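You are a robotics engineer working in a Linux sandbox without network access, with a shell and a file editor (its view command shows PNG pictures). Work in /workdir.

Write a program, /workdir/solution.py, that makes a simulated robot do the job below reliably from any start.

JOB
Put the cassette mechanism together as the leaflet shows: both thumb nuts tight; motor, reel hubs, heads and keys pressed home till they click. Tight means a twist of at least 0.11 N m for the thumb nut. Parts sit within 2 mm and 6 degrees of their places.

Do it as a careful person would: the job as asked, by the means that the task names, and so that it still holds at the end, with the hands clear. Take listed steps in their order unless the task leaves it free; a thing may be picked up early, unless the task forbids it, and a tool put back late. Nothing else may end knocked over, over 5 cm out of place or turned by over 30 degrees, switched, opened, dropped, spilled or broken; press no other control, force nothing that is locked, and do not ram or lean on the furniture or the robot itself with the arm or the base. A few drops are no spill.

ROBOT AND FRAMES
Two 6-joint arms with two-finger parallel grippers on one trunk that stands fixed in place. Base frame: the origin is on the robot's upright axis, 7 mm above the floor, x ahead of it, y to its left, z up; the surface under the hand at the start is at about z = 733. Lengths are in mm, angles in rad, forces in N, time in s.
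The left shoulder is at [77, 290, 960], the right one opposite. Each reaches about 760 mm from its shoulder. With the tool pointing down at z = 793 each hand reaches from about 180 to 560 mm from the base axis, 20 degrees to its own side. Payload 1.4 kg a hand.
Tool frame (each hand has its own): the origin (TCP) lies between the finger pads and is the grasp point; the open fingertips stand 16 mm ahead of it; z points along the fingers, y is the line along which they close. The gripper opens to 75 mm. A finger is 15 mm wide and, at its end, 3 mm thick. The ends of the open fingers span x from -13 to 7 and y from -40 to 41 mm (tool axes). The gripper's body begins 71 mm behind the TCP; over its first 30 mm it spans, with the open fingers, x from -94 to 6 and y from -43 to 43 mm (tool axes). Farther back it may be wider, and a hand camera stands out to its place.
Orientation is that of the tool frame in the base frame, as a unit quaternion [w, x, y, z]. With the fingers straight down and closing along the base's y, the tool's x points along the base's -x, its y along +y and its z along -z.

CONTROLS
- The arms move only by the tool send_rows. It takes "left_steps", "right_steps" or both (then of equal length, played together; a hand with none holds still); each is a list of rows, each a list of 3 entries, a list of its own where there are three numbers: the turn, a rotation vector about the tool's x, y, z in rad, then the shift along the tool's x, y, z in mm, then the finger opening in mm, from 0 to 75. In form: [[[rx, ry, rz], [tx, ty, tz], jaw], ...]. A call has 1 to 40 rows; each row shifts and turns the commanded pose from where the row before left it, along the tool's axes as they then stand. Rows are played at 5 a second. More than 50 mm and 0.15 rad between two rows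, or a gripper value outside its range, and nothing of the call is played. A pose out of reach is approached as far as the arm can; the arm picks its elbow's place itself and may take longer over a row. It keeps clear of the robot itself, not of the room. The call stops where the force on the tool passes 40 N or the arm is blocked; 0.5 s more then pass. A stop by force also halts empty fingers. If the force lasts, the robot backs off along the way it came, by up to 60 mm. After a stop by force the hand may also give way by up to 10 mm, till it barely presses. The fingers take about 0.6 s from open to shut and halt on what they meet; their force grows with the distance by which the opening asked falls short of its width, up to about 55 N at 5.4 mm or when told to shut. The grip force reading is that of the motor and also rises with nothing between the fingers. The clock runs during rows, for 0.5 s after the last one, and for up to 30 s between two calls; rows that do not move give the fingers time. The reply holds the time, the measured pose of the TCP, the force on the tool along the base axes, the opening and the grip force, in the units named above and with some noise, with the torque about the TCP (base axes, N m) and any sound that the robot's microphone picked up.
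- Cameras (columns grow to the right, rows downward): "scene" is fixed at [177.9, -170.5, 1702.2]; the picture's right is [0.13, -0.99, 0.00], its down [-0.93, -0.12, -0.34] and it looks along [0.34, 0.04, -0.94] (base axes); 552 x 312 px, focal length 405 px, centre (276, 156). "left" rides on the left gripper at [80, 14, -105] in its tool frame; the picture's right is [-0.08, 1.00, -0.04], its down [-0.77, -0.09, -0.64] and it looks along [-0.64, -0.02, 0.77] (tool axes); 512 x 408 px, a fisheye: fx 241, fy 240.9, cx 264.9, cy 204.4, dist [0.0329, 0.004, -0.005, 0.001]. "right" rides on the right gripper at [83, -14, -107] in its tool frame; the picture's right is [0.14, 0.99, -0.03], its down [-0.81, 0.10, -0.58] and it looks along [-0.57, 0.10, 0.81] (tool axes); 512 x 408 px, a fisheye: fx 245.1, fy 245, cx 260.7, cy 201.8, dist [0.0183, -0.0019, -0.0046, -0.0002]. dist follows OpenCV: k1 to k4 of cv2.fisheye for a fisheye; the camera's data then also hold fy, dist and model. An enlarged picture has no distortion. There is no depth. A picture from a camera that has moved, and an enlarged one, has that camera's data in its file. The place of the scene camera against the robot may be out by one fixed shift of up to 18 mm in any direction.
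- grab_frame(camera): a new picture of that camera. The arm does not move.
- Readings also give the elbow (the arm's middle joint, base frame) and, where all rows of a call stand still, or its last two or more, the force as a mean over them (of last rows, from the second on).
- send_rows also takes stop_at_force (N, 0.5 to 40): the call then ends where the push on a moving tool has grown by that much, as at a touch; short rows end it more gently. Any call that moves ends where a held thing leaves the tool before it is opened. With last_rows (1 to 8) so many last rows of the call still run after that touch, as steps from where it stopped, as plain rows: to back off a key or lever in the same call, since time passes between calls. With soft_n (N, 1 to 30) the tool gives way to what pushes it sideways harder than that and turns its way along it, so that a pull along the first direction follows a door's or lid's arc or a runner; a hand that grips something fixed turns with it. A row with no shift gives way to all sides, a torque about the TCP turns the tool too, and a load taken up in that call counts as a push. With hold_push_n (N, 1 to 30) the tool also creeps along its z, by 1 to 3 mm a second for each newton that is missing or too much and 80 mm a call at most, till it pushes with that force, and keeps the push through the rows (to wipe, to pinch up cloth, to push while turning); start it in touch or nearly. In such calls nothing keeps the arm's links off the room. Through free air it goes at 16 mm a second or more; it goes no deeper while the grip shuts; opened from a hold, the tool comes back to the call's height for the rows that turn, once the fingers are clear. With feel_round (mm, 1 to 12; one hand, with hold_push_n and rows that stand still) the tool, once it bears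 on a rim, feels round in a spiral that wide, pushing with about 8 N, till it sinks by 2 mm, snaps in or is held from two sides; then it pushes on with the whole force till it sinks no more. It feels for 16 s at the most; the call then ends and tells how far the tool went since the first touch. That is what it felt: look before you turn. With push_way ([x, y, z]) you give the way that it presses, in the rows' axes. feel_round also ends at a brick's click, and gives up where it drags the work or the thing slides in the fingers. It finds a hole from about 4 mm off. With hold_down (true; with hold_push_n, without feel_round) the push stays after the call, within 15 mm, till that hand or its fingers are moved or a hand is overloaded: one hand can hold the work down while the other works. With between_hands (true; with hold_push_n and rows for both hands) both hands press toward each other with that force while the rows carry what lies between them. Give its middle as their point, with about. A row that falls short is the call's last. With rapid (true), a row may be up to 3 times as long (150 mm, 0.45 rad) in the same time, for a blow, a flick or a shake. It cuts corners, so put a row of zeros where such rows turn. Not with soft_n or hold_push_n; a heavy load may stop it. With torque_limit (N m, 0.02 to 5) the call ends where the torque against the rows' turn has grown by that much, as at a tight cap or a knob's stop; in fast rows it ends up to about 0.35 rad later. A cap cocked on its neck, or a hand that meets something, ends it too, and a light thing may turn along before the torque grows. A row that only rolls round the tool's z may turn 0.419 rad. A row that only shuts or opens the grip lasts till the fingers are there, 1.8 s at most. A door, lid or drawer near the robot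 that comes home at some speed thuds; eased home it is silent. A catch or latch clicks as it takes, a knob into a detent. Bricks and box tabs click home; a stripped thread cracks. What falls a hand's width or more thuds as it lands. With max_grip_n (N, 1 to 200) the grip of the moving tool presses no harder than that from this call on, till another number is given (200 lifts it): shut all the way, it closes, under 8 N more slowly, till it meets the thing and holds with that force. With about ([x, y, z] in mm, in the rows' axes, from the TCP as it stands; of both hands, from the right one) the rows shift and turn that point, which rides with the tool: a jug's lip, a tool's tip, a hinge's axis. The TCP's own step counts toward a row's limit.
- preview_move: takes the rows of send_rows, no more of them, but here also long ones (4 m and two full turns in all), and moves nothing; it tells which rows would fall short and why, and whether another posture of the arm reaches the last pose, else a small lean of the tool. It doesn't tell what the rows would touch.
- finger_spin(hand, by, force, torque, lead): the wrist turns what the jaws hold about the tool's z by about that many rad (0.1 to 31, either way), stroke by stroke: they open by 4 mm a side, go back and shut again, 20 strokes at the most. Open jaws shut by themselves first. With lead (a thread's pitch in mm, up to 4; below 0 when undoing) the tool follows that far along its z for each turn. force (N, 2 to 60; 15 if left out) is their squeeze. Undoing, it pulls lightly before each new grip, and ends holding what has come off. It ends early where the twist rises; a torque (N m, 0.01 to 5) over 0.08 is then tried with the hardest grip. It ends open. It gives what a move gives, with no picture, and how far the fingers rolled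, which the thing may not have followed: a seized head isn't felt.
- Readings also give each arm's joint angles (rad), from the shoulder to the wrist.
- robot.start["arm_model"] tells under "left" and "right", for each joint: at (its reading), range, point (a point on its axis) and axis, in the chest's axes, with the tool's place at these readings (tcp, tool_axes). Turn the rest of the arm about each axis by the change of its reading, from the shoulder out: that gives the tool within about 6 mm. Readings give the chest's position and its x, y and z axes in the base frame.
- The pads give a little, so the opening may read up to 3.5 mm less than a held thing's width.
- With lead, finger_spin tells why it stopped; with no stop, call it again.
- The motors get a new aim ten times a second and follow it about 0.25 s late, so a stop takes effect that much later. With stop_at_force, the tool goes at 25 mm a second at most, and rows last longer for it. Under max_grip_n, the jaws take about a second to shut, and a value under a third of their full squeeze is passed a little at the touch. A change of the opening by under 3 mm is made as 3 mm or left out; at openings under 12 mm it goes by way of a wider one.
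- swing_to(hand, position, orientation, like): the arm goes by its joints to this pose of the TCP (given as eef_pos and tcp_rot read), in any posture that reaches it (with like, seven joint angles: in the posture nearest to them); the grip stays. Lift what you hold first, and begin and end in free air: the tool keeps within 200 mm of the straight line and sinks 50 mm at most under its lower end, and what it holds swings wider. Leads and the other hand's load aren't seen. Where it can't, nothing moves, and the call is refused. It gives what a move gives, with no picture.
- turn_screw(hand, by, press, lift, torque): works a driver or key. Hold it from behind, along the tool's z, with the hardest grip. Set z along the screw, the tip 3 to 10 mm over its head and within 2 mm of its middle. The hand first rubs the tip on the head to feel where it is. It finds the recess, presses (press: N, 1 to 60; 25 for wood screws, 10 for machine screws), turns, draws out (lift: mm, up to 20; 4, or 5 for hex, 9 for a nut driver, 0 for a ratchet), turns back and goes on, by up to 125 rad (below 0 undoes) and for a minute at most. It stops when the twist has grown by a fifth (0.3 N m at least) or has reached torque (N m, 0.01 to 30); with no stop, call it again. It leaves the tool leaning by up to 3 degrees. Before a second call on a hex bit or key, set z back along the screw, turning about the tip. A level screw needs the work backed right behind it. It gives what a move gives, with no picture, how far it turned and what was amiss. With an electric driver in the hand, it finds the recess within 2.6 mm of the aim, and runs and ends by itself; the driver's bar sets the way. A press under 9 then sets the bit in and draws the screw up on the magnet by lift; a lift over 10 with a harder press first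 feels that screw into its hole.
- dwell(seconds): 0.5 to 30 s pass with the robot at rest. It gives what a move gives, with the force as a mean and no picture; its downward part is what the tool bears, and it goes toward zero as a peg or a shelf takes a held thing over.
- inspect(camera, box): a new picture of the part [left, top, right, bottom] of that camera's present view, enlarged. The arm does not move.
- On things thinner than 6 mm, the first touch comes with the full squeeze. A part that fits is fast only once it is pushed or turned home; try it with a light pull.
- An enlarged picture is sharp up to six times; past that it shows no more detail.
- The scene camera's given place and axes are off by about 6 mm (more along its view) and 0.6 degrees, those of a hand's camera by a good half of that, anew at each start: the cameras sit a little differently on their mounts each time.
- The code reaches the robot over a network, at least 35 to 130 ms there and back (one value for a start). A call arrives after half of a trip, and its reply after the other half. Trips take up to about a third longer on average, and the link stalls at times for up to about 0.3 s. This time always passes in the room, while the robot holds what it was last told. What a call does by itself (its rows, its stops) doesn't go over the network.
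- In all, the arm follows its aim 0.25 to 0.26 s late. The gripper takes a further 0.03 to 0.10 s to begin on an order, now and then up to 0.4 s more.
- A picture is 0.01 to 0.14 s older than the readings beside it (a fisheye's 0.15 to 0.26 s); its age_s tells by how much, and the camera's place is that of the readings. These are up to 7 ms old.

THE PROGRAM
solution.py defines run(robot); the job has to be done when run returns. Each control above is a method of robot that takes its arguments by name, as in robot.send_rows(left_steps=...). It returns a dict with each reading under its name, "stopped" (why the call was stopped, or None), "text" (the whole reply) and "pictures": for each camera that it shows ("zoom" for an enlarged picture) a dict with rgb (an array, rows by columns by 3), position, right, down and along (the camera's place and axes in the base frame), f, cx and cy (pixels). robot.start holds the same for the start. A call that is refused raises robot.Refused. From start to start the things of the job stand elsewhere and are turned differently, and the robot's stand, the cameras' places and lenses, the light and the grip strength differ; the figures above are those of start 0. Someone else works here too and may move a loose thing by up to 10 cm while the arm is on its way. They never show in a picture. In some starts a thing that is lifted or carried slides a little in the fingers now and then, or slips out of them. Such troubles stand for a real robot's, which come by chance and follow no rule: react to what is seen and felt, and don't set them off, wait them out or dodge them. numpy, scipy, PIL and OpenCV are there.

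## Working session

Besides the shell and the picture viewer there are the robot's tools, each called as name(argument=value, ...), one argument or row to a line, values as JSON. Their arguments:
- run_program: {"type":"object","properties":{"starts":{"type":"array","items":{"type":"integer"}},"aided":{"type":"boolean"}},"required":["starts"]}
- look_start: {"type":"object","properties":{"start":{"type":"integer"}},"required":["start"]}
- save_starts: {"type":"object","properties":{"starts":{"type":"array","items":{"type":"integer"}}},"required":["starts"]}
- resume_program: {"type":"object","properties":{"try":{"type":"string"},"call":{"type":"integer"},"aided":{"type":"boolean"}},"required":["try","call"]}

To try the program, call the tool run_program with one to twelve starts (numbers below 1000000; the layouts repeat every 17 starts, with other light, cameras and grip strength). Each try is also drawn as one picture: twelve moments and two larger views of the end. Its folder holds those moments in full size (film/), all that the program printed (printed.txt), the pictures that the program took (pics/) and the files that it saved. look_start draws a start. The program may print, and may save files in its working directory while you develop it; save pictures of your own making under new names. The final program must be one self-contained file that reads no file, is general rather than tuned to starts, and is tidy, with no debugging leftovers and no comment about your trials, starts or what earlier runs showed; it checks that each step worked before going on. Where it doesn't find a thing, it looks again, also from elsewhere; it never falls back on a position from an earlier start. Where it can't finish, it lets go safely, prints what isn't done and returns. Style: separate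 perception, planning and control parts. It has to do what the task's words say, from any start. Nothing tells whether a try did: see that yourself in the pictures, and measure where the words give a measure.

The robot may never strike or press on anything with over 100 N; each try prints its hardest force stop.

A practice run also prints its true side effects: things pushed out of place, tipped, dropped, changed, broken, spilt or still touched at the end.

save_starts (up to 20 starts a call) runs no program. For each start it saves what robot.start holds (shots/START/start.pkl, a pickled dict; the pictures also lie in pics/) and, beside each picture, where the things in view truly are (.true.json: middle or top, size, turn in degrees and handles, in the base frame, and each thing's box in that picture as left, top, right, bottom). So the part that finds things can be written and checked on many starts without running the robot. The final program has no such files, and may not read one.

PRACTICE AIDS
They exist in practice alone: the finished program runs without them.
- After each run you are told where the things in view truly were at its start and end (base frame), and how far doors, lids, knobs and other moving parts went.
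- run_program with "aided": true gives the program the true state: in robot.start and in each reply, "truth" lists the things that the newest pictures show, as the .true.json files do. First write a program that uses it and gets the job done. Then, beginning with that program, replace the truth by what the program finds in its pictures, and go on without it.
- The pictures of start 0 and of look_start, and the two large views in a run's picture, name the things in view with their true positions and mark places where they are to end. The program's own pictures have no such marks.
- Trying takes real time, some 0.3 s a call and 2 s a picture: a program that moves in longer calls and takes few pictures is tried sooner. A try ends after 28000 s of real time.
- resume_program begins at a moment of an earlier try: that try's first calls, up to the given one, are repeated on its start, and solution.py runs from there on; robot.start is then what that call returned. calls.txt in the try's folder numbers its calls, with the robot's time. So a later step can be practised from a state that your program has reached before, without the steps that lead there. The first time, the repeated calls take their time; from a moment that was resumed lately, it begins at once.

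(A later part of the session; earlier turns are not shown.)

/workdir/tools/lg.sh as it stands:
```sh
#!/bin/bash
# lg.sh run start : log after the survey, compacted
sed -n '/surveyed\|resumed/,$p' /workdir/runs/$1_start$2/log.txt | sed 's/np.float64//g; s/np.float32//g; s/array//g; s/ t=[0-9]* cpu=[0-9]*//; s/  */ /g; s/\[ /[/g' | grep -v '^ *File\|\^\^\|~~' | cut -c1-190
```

```bash
cd /workdir; tools/lg.sh 021 '8*'
```

```text
resumed /workdir/runs/019_start8/st/0334_seat5.pkl
#334 PLAN deck plate [428.45 130.84 758.06] ('right', (4.8), (14.8), 'cost', (3.1), 'tilt', 29, None)
#337 lying 0.89 [-1.2 1.5 3. ] [-1. -0. 0.]
#338 desc [0.9 0.3 3.1] Fz 0.5
#339 desc [0.1 0.4 0.5] Fz -0.3
#340 lying 0.87 [-0.1 0. -0.1] [0. -0. -0.]
#341 fingers 0 -> 3.8 [0.3 0.1 -1.4]
#347 seat 0.73 ch [-1.3 0.4 -0.3] OFF [2.23 -0.19 17.22] [0.3 0. 0. ]
#348 desc [0.2 0.8 0.8] Fz 0.3
#349 desc [0. 0.3 0.2] Fz 0.6
#350 sink [-0.2 -0.3 -7.3] F [-3.1 -0.8 0.2]
#352 seat 0.73 ch [-0.2 0. -0.1] OFF [0.11 -0.21 4.01] [-0.2 -0.1 -0.1]
#356 seat 0.71 ch [-0.4 0.2 -0.1] OFF [1.05 0.59 0.62] [-0.1 0.1 -0.6]
#358 fingers 9.3 -> 9.5 [0. -0.2 0.2]
#359 PLAN thumb nut [418.76 7.79 755.34] ('right', (19.2), (29.2), 'cost', (2.1), 'tilt', 20, None)
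#362 lying 0.83 [2.2 4.1 7.1] [1. 0. -0.]
#362 PLAN thumb nut [417.89 11.93 747.98] ('right', (19.2), (29.2), 'cost', (2.1), 'tilt', 20, None)
#365 lying 0.81 [0.3 1.4 -0. ] [0. 0. -0.]
#366 desc [-0.1 0.1 0.9] Fz 0.7
#367 lying 0.78 [-0.2 -1.1 -0. ] [-0. -0. 0.]
#368 desc [0.1 1.5 0.8] Fz 1.4
#369 lying 0.8 [-0.2 0. 0.5] [0. -0. -0.]
#370 desc [0.1 0.3 1.1] Fz 1.3
#371 lying 0.79 [0.1 0.5 -0.3] [0. 0. -0.]
#372 fingers 0 -> 16.7 [-0.2 0.2 -0. ]
#374 held 0.82 [0.5 -0.1 -0.3] [0. 0. -0.]
#378 seat 0.82 ch [0.6 -0.1 0.1] OFF [1.35 0.11 15.7 ] [0.3 0. 0.1]
#379 desc [-0.9 -0. -2.4] Fz -0.4
#380 sink [0.3 0.1 -3. ] F [-0.6 -0.7 1.5]
#382 seat 0.86 ch [0.3 0.7 -0.2] OFF [0.83 0.02 3.8 ] [-0.2 0.1 0. ]
#385 seat 0.85 ch [0. -0.4 0. ] OFF [0.83 0.03 3.77] [-0.2 0.2 0.1]
#385 stroke 0 -60 50 total 0
0.02/0.4 0.04/0.4 0.07/0.6 0.07/0.3
#391 fingers 29.2 -> 29.7 [-0.6 -0.2 0.3]
#393 desc [-0.9 0.6 -1.6] Fz 0.8
#394 desc [0.4 0.1 0.6] Fz 0.0
#395 fingers 0 -> 17.8 [2.2 0. 0.1]
#398 seat 0.81 ch [2.5 -0.9 1.5] OFF [0.66 0.35 4.04] [-0.6 0.1 50. ]
#398 stroke 1 -100 -10 total 60
0.05/0.6 0.03/0.5 0.05/0.4 0.05/0.6 0.05/0.2 0.00/0.5 -0.01/0.3
#407 fingers 29.2 -> 28.6 [-1.2 -0.2 -2.7]
#409 desc [0.3 0.1 1.9] Fz 0.6
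#410 desc [-0. -0.1 0.3] Fz 0.6
#411 fingers 0 -> 17.8 [0.7 0.4 -0.4]
#413 held 0.78 [0.3 0. -0.1] [-0. -1. 0.]
#414 seat 0.78 ch [-0.2 -0.5 -0.5] OFF [0.67 0.27 3.82] [-0.5 0.4 40.5]
#414 stroke 2 -90 0 total 165
0.04/0.6 -0.01/0.5 0.05/0.5 0.10/0.4 0.03/0.4 0.07/0.2
#422 fingers 29.2 -> 28.9 [-0.3 -0.9 -0.1]
#424 desc [-0.8 0.4 -0.1] Fz 0.1
#425 fingers 0 -> 17.8 [3.2 -0.2 -0.1]
#427 held 0.77 [0.6 0. -1.2] [0. -1. -0.]
#428 seat 0.84 ch [2.6 -1.3 1.1] OFF [0.65 0.28 3.65] [-0.5 0.3 41.1]
#428 stroke 3 -80 -10 total 255
-0.01/0.8 0.04/0.6 0.07/0.6 0.07/0.5 0.04/0.3 0.09/0.4
#436 fingers 29.2 -> 28.9 [-1.1 -0.5 -3.1]
#438 desc [-0.7 -0.4 -3.5] Fz 1.0
#439 desc [-0.8 0.4 0.5] Fz 0.5
#440 fingers 0 -> 17.6 [0.4 0.1 -3. ]
#442 held 0.8 [-0.7 -0. -2.6] [0. -1. -0.]
#443 seat 0.83 ch [-0.3 0.3 -0.4] OFF [0.79 0.19 3.59] [-0.4 0.2 31.2]
#443 stroke 4 -60 -10 total 345
0.04/0.5 0.03/0.5 0.01/0.5 -0.00/0.4
#449 fingers 29.2 -> 29.4 [-0. -0.5 0.4]
#451 desc [-0.3 -1.1 -1.3] Fz 0.6
#452 desc [1.7 -0.5 0.1] Fz 0.8
#453 desc [-1.3 1.1 -1.3] Fz 2.3
#454 desc [-1.5 -1.2 -1.5] Fz 2.1
#455 fingers 0 -> 17.8 [0.3 0.4 0.6]
#457 held 0.81 [-2.5 -0. -0.7] [0. -0. -0.]
#458 seat 0.83 ch [-2. 0.3 -1.2] OFF [0.9 0.07 3.66] [-0.3 -0.1 21.6]
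#458 stroke 5 -60 0 total 405
0.04/0.6 -0.00/0.5 0.05/0.6 0.06/0.5
#464 fingers 29.2 -> 28.6 [0.2 0.5 -0.2]
#466 desc [1.9 0.3 1. ] Fz 0.3
#467 desc [2. 0.5 0.7] Fz -0.2
#468 desc [0.9 1.1 0. ] Fz 1.3
#469 fingers 0 -> 17.6 [-0. 0.8 0.4]
#471 held 0.82 [0.9 -0. -0.2] [0. -0. -0.]
#472 seat 0.84 ch [1.4 0.2 1.1] OFF [0.88 0.13 3.45] [-0.4 -0. 22.2]
#472 stroke 6 -60 -10 total 465
0.05/0.7 0.03/0.2 0.00/0.5 0.04/0.6
#478 fingers 29.2 -> 29.7 [0.1 0.1 -0. ]
#480 desc [0.3 -0.5 0.2] Fz 1.8
#481 fingers 0 -> 16.7 [0.2 1.4 0. ]
#483 held 0.81 [0.6 -0. -0.4] [0. -0. -0.]
#484 seat 0.85 ch [0.4 -1. 0. ] OFF [0.86 0.05 3.36] [-0.3 -0.2 13.1]
#484 stroke 7 -40 0 total 525
0.02/0.3 0.06/0.6 0.01/0.6
#489 fingers 29.2 -> 28.6 [0.3 0.4 0.3]
#491 desc [-2.1 0.4 0.9] Fz 4.6
#492 desc [2.5 -0.3 1. ] Fz 1.4
#493 desc [-0.8 -1. 0.4] Fz 3.7
#494 fingers 0 -> 16.5 [0.4 0.2 -0. ]
#496 held 0.81 [-1. 0. 0.4] [0. 0. -0.]
#497 seat 0.83 ch [-1.2 0.3 -0.6] OFF [0.9 -0.02 2.86] [-0.3 0.4 13.9]
#497 stroke 8 -60 0 total 570
0.06/0.6 0.10/0.4 0.03/0.6 0.03/0.5
#503 fingers 29.2 -> 29.7 [0.9 0.8 0.6]
#505 desc [0.7 0.1 -0.3] Fz 0.9
#506 fingers 0 -> 17.8 [-0.8 1.2 0.1]
#508 held 0.83 [0.5 -0.1 0. ] [1. 0. -0.]
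#509 seat 0.83 ch [0.4 -0.1 -0.1] OFF [0.9 0.02 3.15] [-0.3 -0.1 14.2]
#509 stroke 9 -60 0 total 630
0.05/0.5 0.03/0.9 -0.00/0.7 0.04/0.8
#515 fingers 29.2 -> 29.7 [1.5 0.9 1.2]
#517 desc [0.2 1.7 -0.1] Fz 3.0
#518 desc [1.5 0.4 0.4] Fz 2.9
#519 desc [-1.1 -0.3 0.1] Fz 4.2
#520 fingers 0 -> 17.8 [0.2 0.1 0.4]
#522 held 0.77 [-1.3 -0. 0.4] [-0. -0. 0.]
#523 seat 0.85 ch [0.8 -0.4 0.3] OFF [1.25 0.02 3.25] [-0.3 -0. 15. ]
#523 stroke 10 -60 -10 total 690
0.02/0.5 0.04/0.7 0.07/0.6 0.07/0.6
#529 fingers 29.2 -> 28.6 [1.8 1. 0.8]
#531 desc [2.7 -1.9 0.5] Fz 2.8
#532 desc [0.9 -0.4 0.5] Fz 2.1
#533 fingers 0 -> 17.3 [-0.5 0.6 -0.2]
#535 held 0.79 [0.4 -0.1 0.1] [0. -1. -0.]
#536 seat 0.83 ch [0.6 -0.5 0.7] OFF [1.06 0.07 2.91] [-0.4 -0.2 5.7]
#536 stroke 11 -40 -10 total 750
0.00/0.3 0.05/0.7 0.02/0.8
#541 fingers 29.2 -> 29.2 [0.5 1.5 -0.3]
#543 desc [0.1 -0.7 -0.4] Fz 4.8
#544 fingers 0 -> 17.8 [-0.8 1.1 0.1]
#547 seat 0.83 ch [-0.9 -0.1 -0.4] OFF [0.92 0.03 2.18] [-0.3 0.2 -3.8]
#547 stroke 12 -30 0 total 795
0.04/0.7 0.05/0.8
#551 fingers 29.2 -> 28.9 [1. 0.3 0.6]
#553 desc [1.1 -1.1 0.7] Fz 0.8
#554 desc [-1.1 -1.6 0.5] Fz 2.7
#555 desc [-1.4 -0.1 0.2] Fz 2.9
#556 fingers 0 -> 17.6 [0.6 0.1 0.3]
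#558 held 0.77 [-0.7 0.1 0.4] [-0. 0. 0.]
#559 seat 0.82 ch [-0. 0.2 0.1] OFF [0.9 0. 1.95] [-0.2 0.4 -2.6]
#559 stroke 13 -40 0 total 825
0.02/0.6 0.07/0.7 -0.00/0.9
#564 fingers 29.2 -> 29.4 [1.7 2.4 0.1]
#566 desc [-0.6 -1.1 0.1] Fz 2.8
#567 fingers 0 -> 17.6 [-0.8 1.2 0.3]
#569 held 0.82 [-1.1 -0. 0.1] [0. -0. -0.]
#570 seat 0.82 ch [0.1 0.4 0.3] OFF [1.03 0.02 1.91] [-0.2 0.4 -1.8]
#572 fingers 23.7 -> 23.5 [0.4 0.6 0. ]
```

```bash
cd /workdir && wc -l src/*.py exp/*.py tools/*
```

```text
    89 src/s10_geometry.py
    67 src/s15_kinematics.py
   136 src/s20_shapes.py
   288 src/s30_things.py
   236 src/s40_fitting.py
   104 src/s45_calibration.py
   135 src/s50_looking.py
   171 src/s55_parts.py
   298 src/s60_planning.py
   117 src/s70_arm.py
   210 src/s80_station.py
   183 src/s85_handling.py
    49 src/s90_job.py
    23 exp/bd.py
    10 exp/cal2.py
    17 exp/cal3.py
    22 exp/cal4.py
    33 exp/ch2.py
    31 exp/chassis_ba.py
   135 exp/dbg.py
    12 exp/e1.py
    41 exp/e10.py
    44 exp/e11.py
    28 exp/e12.py
    34 exp/e2.py
    25 exp/e3.py
    34 exp/e4.py
    26 exp/e5.py
    27 exp/e6.py
    13 exp/e7.py
    11 exp/e8.py
     7 exp/e9.py
    59 exp/fing.py
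    30 exp/k1.py
    42 exp/kin.py
    49 exp/lib0.py
    68 exp/lib1.py
    74 exp/parts.py
    27 exp/prep.py
    13 tools/crops.py
    13 tools/fake.py
     3 tools/lg.sh
    14 tools/lm.py
    53 tools/load.py
     2 tools/mk.sh
    12 tools/mont.py
     7 tools/plot.py
     8 tools/sub.py
  3130 total
```

```bash
cd /workdir && cat src/s10*.py src/s20*.py src/s30*.py
```

```text
import copy
import itertools
from collections import Counter, namedtuple

import cv2
import numpy as np
from scipy.optimize import least_squares
from scipy.spatial import cKDTree
from scipy.spatial.transform import Rotation

# =====================================================================================
# GEOMETRY
# =====================================================================================

EX, EY, EZ = np.eye(3)
DEG = np.pi / 180


def unit(v):
    v = np.asarray(v, float)
    return v / (np.linalg.norm(v, axis=-1, keepdims=True) + 1e-12)


def rot(vector):
    """Rotation matrix of a rotation vector."""
    return cv2.Rodrigues(np.asarray(vector, float))[0]


def rotvec(matrix):
    return Rotation.from_matrix(matrix[..., :3, :3]).as_rotvec()


def pose(rotation=None, position=(0, 0, 0)):
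    out = np.eye(4)
    if rotation is not None:
        out[:3, :3] = rotation
    out[:3, 3] = position
    return out


def shift(x, y=None, z=None):
    return pose(None, x if y is None else (x, y, z))


def turn(vector, about=(0, 0, 0)):
    """The motion that turns by a rotation vector about a point."""
    rotation = rot(vector)
    return pose(rotation, about - rotation @ np.asarray(about, float))


def inv(frame):
    return pose(frame[:3, :3].T, -frame[:3, :3].T @ frame[:3, 3])


def apply(frame, points):
    return np.asarray(points, float) @ frame[:3, :3].T + frame[:3, 3]


def nudge(frame, step):
    """The frame after a step [turn, shift] along its own axes."""
    return frame @ pose(rot(step[:3]), step[3:6])


def step_between(frame, other):
    """The step [turn, shift], along the axes of frame, that leads to other."""
    change = inv(frame) @ other
    return np.r_[rotvec(change), change[:3, 3]]


def angle_between(a, b):
    return np.arccos(np.clip(np.dot(unit(a), unit(b)), -1, 1))


def swing(a, b):
    """The shortest rotation vector that takes direction a to direction b."""
    axis = np.cross(a, b)
    if np.linalg.norm(axis) < 1e-9:
        axis = np.cross(a, EX if abs(unit(a)[0]) < 0.9 else EY)
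    return unit(axis) * angle_between(a, b)


def wrap(angle):
    return (angle + np.pi) % (2 * np.pi) - np.pi


def heading(vector):
    return np.arctan2(vector[1], vector[0])


# =====================================================================================
# SHAPES: things as unions of convex solids
# =====================================================================================

# Two rings of corners, joined by side faces. style: "sharp", "smooth" (side edges show only
# as an outline), "print" (a flat mark) or "hidden" (hides what is behind it, has no edges).
Solid = namedtuple("Solid", "low high colour style")


def circle(radius, sides=32, at=(0, 0), phase=0.0):
    angles = phase + np.arange(sides) * 2 * np.pi / sides
    return np.c_[np.cos(angles), np.sin(angles)] * radius + at


def oblong(length, width, at=(0, 0), corner=0.0):
    signs = np.array([[1, 1], [-1, 1], [-1, -1], [1, -1]])
    middles = signs * (length / 2 - corner, width / 2 - corner) + at
    if not corner:
        return middles
    return np.vstack([circle(corner, 16, m, k * np.pi / 2)[:5] for k, m in enumerate(middles)])


def loft(outline, bottom, top, colour, upper=None, style="sharp"):
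    upper = outline if upper is None else upper
    ones = np.ones(len(outline))
    return Solid(np.c_[outline, bottom * ones], np.c_[upper, top * ones], colour, style)


def drum(radius, bottom, top, colour, at=(0, 0), upper=None, sides=32):
    upper = radius if upper is None else upper
    return loft(circle(radius, sides, at), bottom, top, colour, circle(upper, sides, at), "smooth")


def mark(outline, height, colour):
    return loft(np.asarray(outline, float), height - 0.02, height + 0.02, colour, style="print")


def moved(solid, frame):
    return solid._replace(low=apply(frame, solid.low), high=apply(frame, solid.high))


def underside(outline, height, colour):
    return moved(mark(outline, -height, colour), turn(np.pi * EX))


class Model:
    """A thing's solids, prepared for drawing, for tests of sight and for fitting its edges."""

    def __init__(self, solids, spacing=1.0):
        self.solids, self.scale = solids, 1.0  # the solids themselves stay at full size
        self.corners = np.vstack([np.vstack([s.low, s.high]) for s in solids])
        self.faces, owners, edges, base = [], [], [], 0
        for number, solid in enumerate(solids):
            n, first = len(solid.low), len(self.faces)
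            low, high = base + np.arange(n), base + n + np.arange(n)
            for i in range(n):
                j = (i + 1) % n
                self.faces.append([low[i], low[j], high[j], high[i]])
                if solid.style == "print":
                    edges.append((high[i], high[j], first + n + 1, first + n + 1, 1, number))
                elif solid.style != "hidden":
                    edges.append((low[i], low[j], first + i, first + n, 1, number))
                    edges.append((high[i], high[j], first + i, first + n + 1, 1, number))
                    edges.append((low[j], high[j], first + i, first + j, solid.style == "sharp", number))
            self.faces += [list(low[::-1]), list(high)]
            owners += [number] * (n + 2)
            base += 2 * n
        self.owner = np.array(owners)
        self.first_face = np.searchsorted(self.owner, np.arange(len(solids)))
        rings = [self.corners[face] for face in self.faces]
        self.face_middle = np.array([ring.mean(0) for ring in rings])
        self.normals = unit([np.cross(ring, np.roll(ring, -1, 0)).sum(0) for ring in rings])
        self.offsets = (self.normals * self.face_middle).sum(1)
        self.middle = (self.corners.min(0) + self.corners.max(0)) / 2
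        self.radius = np.linalg.norm(self.corners - self.middle, axis=1).max()
        self._sample_edges(np.array(edges, int).reshape(-1, 6), spacing)

    def _sample_edges(self, edges, spacing):
        """Spread points along the edges; drop those buried in, or flush with, another solid."""
        lengths = np.linalg.norm(self.corners[edges[:, 1]] - self.corners[edges[:, 0]], axis=1)
        counts = np.maximum(1, np.round(lengths / spacing)).astype(int)
        share = np.concatenate([(np.arange(n) + 0.5) / n for n in counts] + [[]])
        lengths, edges = np.repeat(lengths / counts, counts), np.repeat(edges, counts, 0)
        start, end = self.corners[edges[:, 0]], self.corners[edges[:, 1]]
        points = start + share[:, None] * (end - start)
        one, other = self.normals[edges[:, 2]], self.normals[edges[:, 3]]
        printed = edges[:, 2] == edges[:, 3]
        cosine = (one * other).sum(1, keepdims=True)
        over_one = self.contains(points + 0.06 * (one - unit(other - cosine * one)))
        over_other = self.contains(points + 0.06 * (other - unit(one - cosine * other)))
        beyond = self.contains(points + 0.06 * (one + other))
        keep = printed | ~(over_one | over_other) | ((over_one ^ over_other) & beyond)
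        edges[over_one & ~printed, 2] = edges[over_one & ~printed, 3]
        edges[over_other & ~printed, 3] = edges[over_other & ~printed, 2]
        self.edges, self.share, self.lengths = edges[keep], share[keep], lengths[keep]
        self.points, self.tangents = points[keep], unit(end - start)[keep]

    def contains(self, points):
        outside = points @ self.normals.T > self.offsets
        inside = ~np.logical_or.reduceat(outside, self.first_face, axis=1)
        return inside[:, [s.style != "print" for s in self.solids]].any(1)

    def scaled(self, factor):
        twin = copy.copy(self)
        for name in ("scale", "corners", "face_middle", "offsets", "middle", "radius", "points", "lengths"):
            setattr(twin, name, getattr(self, name) * factor)
        return twin

    def keeping(self, chosen):
        """The model with only these of its edge points."""
        twin = copy.copy(self)
        for name in ("edges", "share", "lengths", "points", "tangents"):
            setattr(twin, name, getattr(self, name)[chosen])
        return twin

    def hides(self, eye, points, margin=0.0):
        """Which points the solids, grown by margin, hide from the eye (all in the model's frame)."""
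        rays = (points - eye).astype(np.float32)
        rate = rays @ self.normals.T.astype(np.float32)
        room = (self.offsets + margin - self.normals @ eye).astype(np.float32)
        rate[rate == 0] = 1e-9
        crossing = room / rate
        enter = np.maximum.reduceat(np.where(rate < 0, crossing, 0), self.first_face, axis=1)
        leave = np.minimum.reduceat(np.where(rate > 0, crossing, 1), self.first_face, axis=1)
        return (enter < leave).any(1)

    def visible_edges(self, eye, most=None):
        """Numbers of the edge points that an eye (in the model's frame) sees."""
        facing = self.normals @ eye > self.offsets
        one, other = facing[self.edges[:, 2]], facing[self.edges[:, 3]]
        chosen = np.flatnonzero((one != other) | (one & (self.edges[:, 4] == 1)))
        if most and len(chosen) > most:
            chosen = chosen[np.argsort(chosen * 0.6180339887 % 1)[:most]]
        return chosen[~self.hides(eye, self.points[chosen], -0.04)]


# =====================================================================================
# THE THINGS OF THE JOB, at full size. Chassis axes: x right, y to the back, z up, from the
# plate's top between the reel spindles. A part's origin is the middle of the face it sits on.
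# =====================================================================================

SPINDLES = [(-21.25, 0), (21.25, 0)]
POSTS = [(-56, 8), (50, 16)]
CAM_PIN, IDLER_PIN, FLYWHEEL_PIN, ROLLER_PIN = (-42.05, -26.5), (48.3, -9.9), (80.05, -30.45), (30, -52)
MOTOR_RING = (91.75, 19.8)
HEAD_SLOTS = [(-30, -52), (0, -52)]
KEY_STEMS = [(-46 + 28 * k, -86) for k in range(4)]
CHASSIS_MIDDLE, CHASSIS_SIZE = np.array([19.9, -28.8, 0]), np.array([192, 140.5])
BOARD_MIDDLE, BOARD_SIZE = np.array([19.5, -57.5]), np.array([715, 301])
BOARD_TOP, TABLE_TOP, TABLE_FRONT = -8, -17, -258
LEAFLET_SIZE, LEAFLET_LEAN = np.array([420, 303]), 60 * DEG
DRAWN_KEYS = [(121 + 13.45 * k, 18.5) for k in range(4)]


def pin(at, bottom, top, radius=2.0, colour="steel"):
    return [drum(radius, bottom, top - 1.6, colour, at, sides=16),
            drum(radius, top - 1.6, top, colour, at, radius - 1, sides=16)]


def blade(at, bottom, top, colour):
    return [loft(oblong(7.9, 2.8, at), bottom, top - 1.5, colour),
            loft(oblong(7.9, 2.8, at), top - 1.5, top, colour, oblong(7.4, 1.4, at))]


def chassis_solids():
    solids = [loft(oblong(*CHASSIS_SIZE, CHASSIS_MIDDLE[:2]), -5.4, -0.5, "black"),
              loft(oblong(84.2, 19.3, (0, -52.5), 2.4), 0, 8.1, "steel", style="smooth"),
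              drum(17.6, 0, 7, "black", MOTOR_RING, sides=48), mark(circle(15.4, 48, MOTOR_RING), 7, "black")]
    solids += [mark(oblong(8.4, 3.2, at), 8.1, "black") for at in HEAD_SLOTS]
    for at in KEY_STEMS:
        solids += [loft(oblong(14, 14, at), 0, 3, "steel")] + blade(at, 3, 11.45, "steel")
    for at in SPINDLES:
        solids += pin(at, 0, 27.3)
    for at in (CAM_PIN, IDLER_PIN, FLYWHEEL_PIN):
        solids += pin(at, 0, 13.6)
    for at in POSTS:
        solids += [loft(circle(4.55, 6, at, np.pi / 6), 0, 14.75, "brass")] + pin(at, 14.75, 25.9, 2.35, "brass")
    return solids + pin(ROLLER_PIN, 8.1, 20.3)


def board_solids():
    solids = [loft(oblong(*BOARD_SIZE, BOARD_MIDDLE), TABLE_TOP, BOARD_TOP, "green"),
              loft(oblong(32, 90, (-210, -148)), BOARD_TOP, 2, "wood")]
    for signs in itertools.product((1, -1), repeat=2):
        for size, at in (((16.3, 8.5), (85.85, 74.55)), ((8.5, 16.3), (100.26, 60.05))):
            solids.append(loft(oblong(*size, CHASSIS_MIDDLE[:2] + np.multiply(at, signs)), BOARD_TOP, -1.9, "wood"))
    for at in ((184.6, -30), (244.2, -30)):
        solids += [loft(oblong(16.3, 16.3, at, 2.4), BOARD_TOP, -1, "wood", style="smooth")]
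    for at in ((-299, 27), (-227, 28), (-150, 28), (-289, -48), (-224, -48)):
        solids += pin(at, BOARD_TOP, -2.5, 1.8)
    return solids


def leaflet_solids():
    """The sheet and its drawings of the chassis. Axes: x right from the middle of its foot, y up the sheet."""
    drawing = np.array([[-183, 250.3], [-199.1, 207.4], [-121, 189.3], [-106.9, 235.7]])
    drawings = [drawing + (101.75 * k, 0) for k in range(4)] + [drawing + (203.2, -170.3)]
    sheet = oblong(*LEAFLET_SIZE, (0, LEAFLET_SIZE[1] / 2))
    return [mark(shape, 0, "black") for shape in [sheet, *drawings]] + top_view_solids()[:1]


def top_view_solids():
    """The leaflet's last drawing, which shows the keys from above."""
    return [mark(oblong(92.7, 66.8, (152.65, 46.1)), 0, "black")] + [mark(oblong(10.7, 9.7, at), 0, "white") for at in DRAWN_KEYS]


def toothed(count, root, tip, bottom, top, colour):
    tooth = loft(np.array([[tip, -0.5], [tip, 0.5], [root - 0.3, 1], [root - 0.3, -1]]), bottom, top, colour)
    return [drum(root, bottom, top, colour, sides=2 * count)] + [
        moved(tooth, turn(2 * np.pi * k / count * EZ)) for k in range(count)]


def boss(bottom, colour):
    return [drum(5.5, bottom, 13.1, colour), mark(circle(2.2, 24), 13.1, "hole"), underside(circle(3.1, 24), 0, "hole")]


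def gear_solids(count, colour, plain):
    radius = count / 2
    disc = [drum(radius + 0.55, 0, 3.5, colour)] if plain else toothed(count, radius + 0.1, radius + 1, 0, 3.5, colour)
    return disc + boss(3.5, colour)


def flywheel_solids():
    return [drum(27, 0, 6, "steel", sides=64)] + boss(6, "steel")


def deck_solids():
    holes = [circle(4.44, 24, at) for at in SPINDLES] + [circle(2.9, 24, at) for at in POSTS]
    return [loft(oblong(130, 58, (-3, -5), 4), 0, 2, "steel", style="smooth"),
            loft(oblong(25.6, 4.8, (0, 21.5)), 2, 10, "steel"),
            mark(oblong(14, 20, (0, -1)), 2, "orange")] + [mark(hole, 2, "hole") for hole in holes]


def nut_solids(plain):
    knurl = [drum(9.5, 3.2, 12, "brass")] if plain else toothed(20, 9.0, 9.9, 3.2, 12, "brass")
    return knurl + [drum(5, 0, 3.2, "brass"), mark(circle(2.74, 24), 12, "hole"), underside(circle(3.4, 24), 0, "hole")]


def motor_solids():
    return [drum(15, 0, 22.2, "can", sides=48), drum(15, 22.2, 23.4, "can", upper=14, sides=48),
            mark(circle(13, 48), 23.4, "orange"), drum(4.5, 23.4, 25.8, "brass", upper=3.25),
            drum(3.25, 25.8, 28.4, "brass", upper=4.55)]


def hub_solids(plain):
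    spline = loft(oblong(10.95, 1.87), 2, 11, "black", style="smooth")
    splines = [] if plain else [moved(spline, turn(k * np.pi / 3 * EZ)) for k in range(3)]
    return [drum(8.5, 0, 2, "black"), drum(5.1 if plain else 4.63, 2, 11, "black"), drum(4.63, 11, 12.8, "black"),
            drum(4.63, 12.8, 15, "black", upper=3), underside(circle(2.2, 24), 0, "hole")] + splines


def roller_solids():
    rings = [(circle(3.72, 24), "brass"), (circle(2.88, 24), "hole")]
    return [drum(7, 0, 11, "black")] + [f(ring, z, colour) for ring, colour in rings for f, z in ((mark, 11), (underside, 0))]


def head_solids(width, colour):
    face = np.array([[-2, -6], [2, -6], [2, 3], [1, 5.3], [0, 6], [-1, 5.3], [-2, 3]]) * (width / 4, 1)
    return [loft(face, 0, 12, colour), mark(oblong(3.1, 4.1, (0, 3.3)), 12, "black"),
            loft(oblong(8, 3.05), -5.08, 0, "brass"), loft(oblong(6.2, 1.2), -6, -5.08, "brass", oblong(8, 3.05))]


def arrow(back, tip, width):
    return [[tip, 0], [back, width / 2], [back, -width / 2]]


def key_solids(colour, signs, ink="white"):
    return [loft(oblong(22, 20, corner=1.5), 0, 9, colour, style="smooth"), loft(oblong(22, 20), 9, 12.8, colour),
            loft(oblong(22, 20), 12.8, 14, colour, oblong(19.6, 17.6))] + [mark(sign, 14, ink) for sign in signs]


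# The fingers close along an axis of the part, on opposite faces of a box (a flat one for a drum).
# With flanged, the part widens under the box, so that they have to stay above its foot.
Grip = namedtuple("Grip", "axis middle size flanged", defaults=[False])


class Kind:
    """A sort of part. repeats: how often its looks repeat in one turn (0: always). stands: the
    directions, in its own axes, that may point down when it is set down; rests: others that may when it
    has fallen; lean: by how many degrees it may be let go askew and still fall onto the face meant."""

    def __init__(self, name, scale, solids, grips, repeats=0, plain=None, stands=(-EZ,), rests=(), lean=20):
        self.name, self.repeats, self.lean = name, repeats, lean
        self.round, self.colour = repeats not in (1, 2), solids[0].colour
        self.model = Model(solids, 0.6).scaled(scale)
        self.plain = Model(plain, 0.6).scaled(scale) if plain else self.model
        self.large = self.model.radius > 40
        self.grips = [g._replace(middle=np.multiply(g.middle, scale), size=np.multiply(g.size, scale)) for g in grips]
        self.stands, self.rests = unit(stands), unit([*stands, *rests])
        count = 24 if self.round else repeats
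        self.twins = np.array([turn(2 * np.pi * k / count * EZ) for k in range(count)])

    def resting(self, down, yaw, ground):
        """Its frame when it lies that way up, with its middle over a point of the ground."""
        frame = pose(rot(yaw * EZ) @ rot(swing(down, -EZ)), ground) @ shift(-self.model.middle)
        return shift(0, 0, ground[2] - self.foot(frame)) @ frame

    def foot(self, frame):
        return apply(frame, self.plain.corners)[:, 2].min()


def catalogue(scale):
    def ends(width, height):
        return Grip(2, (0, 0, height / 2), (width, width, height))

    def gear(name, count, colour):
        grips = [Grip(1, (0, 0, 8.25), (0, 11, 9.5), True), Grip(1, (0, 0, 1.7), (0, count + 1.4, 3.4))]
        return Kind(name, scale, gear_solids(count, colour, False), grips, count, gear_solids(count, colour, True),
                    rests=[EZ, (9.5, 0, count / 2 - 4.8)], lean=50)

    def head(name, width, colour):
        grips = [Grip(0, (0, -1.5, 6), (width, 9, 12)), Grip(1, (0, 0, 6), (0, 12, 12)), Grip(2, (0, 0, 3), (6, 1, 18))]
        return Kind(name, scale, head_solids(width, colour), grips, 1, stands=[EX, -EX, -EY], rests=[EZ, EY])

    def key(name, repeats, *looks):
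        grips = [Grip(0, (0, 0, 6.4), (22, 17, 12.8)), Grip(1, (0, 0, 6.4), (19, 20, 12.8))]
        return Kind(name, scale, key_solids(*looks), grips, repeats, stands=[-EZ, EX, -EX, EY, -EY], rests=[EZ])

    kinds = [
        gear("reel gear", 34, "white"), gear("idler gear", 18, "blue"), gear("cam gear", 28, "yellow"),
        Kind("motor", scale, motor_solids(), [Grip(1, (0, 0, 15), (0, 30, 14))], rests=[EX], lean=30),
        Kind("flywheel", scale, flywheel_solids(),
             [Grip(1, (0, 0, 9.5), (0, 11, 7), True), Grip(1, (0, 0, 3), (0, 54, 6))], rests=[EZ, (7, 0, 21.5)], lean=50),
        Kind("deck plate", scale, deck_solids(), [Grip(k, (0, 21.5, 6), (25.6, 4.8, 8), True) for k in (0, 1)], 1, lean=0),
        Kind("thumb nut", scale, nut_solids(False), [Grip(1, (0, 0, 7.6), (0, 19.3, 8.8)), ends(7, 12)], 20, nut_solids(True),
             stands=[-EZ, EX], rests=[EZ]),
        Kind("reel hub", scale, hub_solids(False), [Grip(1, (0, 0, 7.3), (0, 10.3, 10.6), True), ends(4.5, 15)], 6,
             hub_solids(True), stands=[-EZ, (10.7, 0, 3.1)], lean=30),
        head("erase head", 10, "maroon"), head("play head", 15, "steel"),
        Kind("pinch roller", scale, roller_solids(), [Grip(1, (0, 0, 5.5), (0, 14, 11)), ends(10, 11)],
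             stands=[-EZ, EX], lean=30),
        key("record key", 2, "red", [circle(4.03, 24)]), key("play key", 1, "green", [arrow(-3.68, 4.59, 9.28)]),
        key("wind key", 1, "steel", [arrow(-6.05, 0, 8.15), arrow(0, 6.05, 8.15)]),
        key("stop key", 2, "white", [oblong(7, 7)], "black")]
    return {kind.name: kind for kind in kinds}


# Where a part goes. entry: the height of its foot when it first meets the seat; slack: how far off
# it may be there and still be guided in; hold: "loose", "click" or "thread".
Seat = namedtuple("Seat", "kind place entry slack hold")


def seats(key_order, scale):
    """The places of all parts, in the leaflet's order."""
    rows = [("reel gear", at, 0, 27.3, 1.9, "loose") for at in SPINDLES]
    rows += [("idler gear", IDLER_PIN, 0, 13.6, 1.9, "loose"), ("cam gear", CAM_PIN, 0, 13.6, 1.9, "loose"),
             ("motor", MOTOR_RING, 0, 7, 1.2, "click"), ("flywheel", FLYWHEEL_PIN, 0, 13.6, 1.9, "loose"),
             ("deck plate", (0, 0), 14.75, 25.9, 1.5, "loose")]
    rows += [("thumb nut", at, 16.75, 25.9, 1.9, "thread") for at in POSTS]
    rows += [("reel hub", at, 17, 27.3, 1.5, "click") for at in SPINDLES]
    rows += [(name, at, 8.1, 14.1, 1.0, "click") for name, at in zip(("erase head", "play head"), HEAD_SLOTS)]
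    rows += [("pinch roller", ROLLER_PIN, 8.1, 20.3, 1.9, "loose")]
    rows += [(name, at, 3, 11.45, 1.2, "click") for name, at in zip(key_order, KEY_STEMS)][::-1]
    return [Seat(name, np.r_[at, foot] * scale, entry * scale, slack, hold) for name, at, foot, entry, slack, hold in rows]


# A finger's sections in the tool's frame: z, x of the back edge, and y of the inner and outer faces.
FINGER = np.array([[15.2, -7.2, -0.08, 3.0], [-11.3, -29.1, 0.72, 7.73], [-38.8, -54.7, 2.6, 19.24]])
FINGER_FRONT = 6.5


def finger_model(opening):
    solids = []
    for side in (1, -1):
        rings = [(np.array([[FINGER_FRONT, inner], [FINGER_FRONT, outer - 0.6], [FINGER_FRONT - 0.6, outer],
                            [back, outer], [back, inner]]) + (0, opening / 2))[::side] * (1, side)
                 for _, back, inner, outer in FINGER]
        solids += [loft(rings[k + 1], FINGER[k + 1, 0], FINGER[k, 0], "black", rings[k], "smooth") for k in (0, 1)]
    model = Model(solids, 0.7)
    return model.keeping((np.abs(model.tangents[:, 2]) > 0.1) | (model.points[:, 2] > 14))


class Part:
    """One part, where it was last seen. seat: where it has been fitted, or None while it is loose."""

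    def __init__(self, kind, frame, likeness):
        self.kind, self.frame, self.likeness, self.seat = kind, frame, likeness, None

    @property
    def sure(self):
        return self.likeness > 0.57

    @property
    def middle(self):
        return apply(self.frame, self.kind.model.middle)


class Bench:
    """What is known of the work: the board with the chassis, the leaflet and the parts."""

    def __init__(self, frame, scale, leaflet=None):
        self.frame, self.scale, self.leaflet = frame, scale, leaflet
        self.chassis = Model(chassis_solids(), 1.2).scaled(scale)
        self.board = Model(board_solids(), 3).scaled(scale)
        self.board_top, self.table_top = frame[2, 3] + scale * np.array([BOARD_TOP, TABLE_TOP])
        self.kinds = catalogue(scale)
        self.parts = []

    def beyond_board(self, points):
        """How far the points lie outside the board's outline (below 0: inside)."""
        local = apply(inv(self.frame), points)[..., :2] - BOARD_MIDDLE * self.scale
        return (np.abs(local) - BOARD_SIZE * self.scale / 2).max(-1)

    def on_table(self, points):
        return apply(inv(self.frame), points)[..., 1] > TABLE_FRONT * self.scale

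    def on_chassis(self, points):
        return (np.abs(apply(inv(self.frame), points) / self.scale - CHASSIS_MIDDLE)[..., :2] < CHASSIS_SIZE / 2).all(-1)

    def floors(self, point, radius):
        """The heights of the broad surfaces that lie within radius of a point."""
        middle = apply(inv(self.frame), point)[:2]
        ring = np.vstack([circle(share * radius, 8, middle) for share in (0.2, 1)]) / self.scale
        tops = np.full(len(ring), float(TABLE_TOP))
        for solid in self.board.solids[:2] + self.chassis.solids[:1]:
            tops[((ring > solid.high.min(0)[:2]) & (ring < solid.high.max(0)[:2])).all(1)] = solid.high[0, 2]
        return self.frame[2, 3] + self.scale * np.unique(tops)

    def things(self, without=None, sure=False):
        """Model and frame of everything on the bench, but for one part or the chassis."""
        return [(model, self.frame) for model in (self.board, self.chassis) if model is not without] + [
            (part.kind.plain, part.frame) for part in self.parts if part is not without and part.sure >= sure]
```

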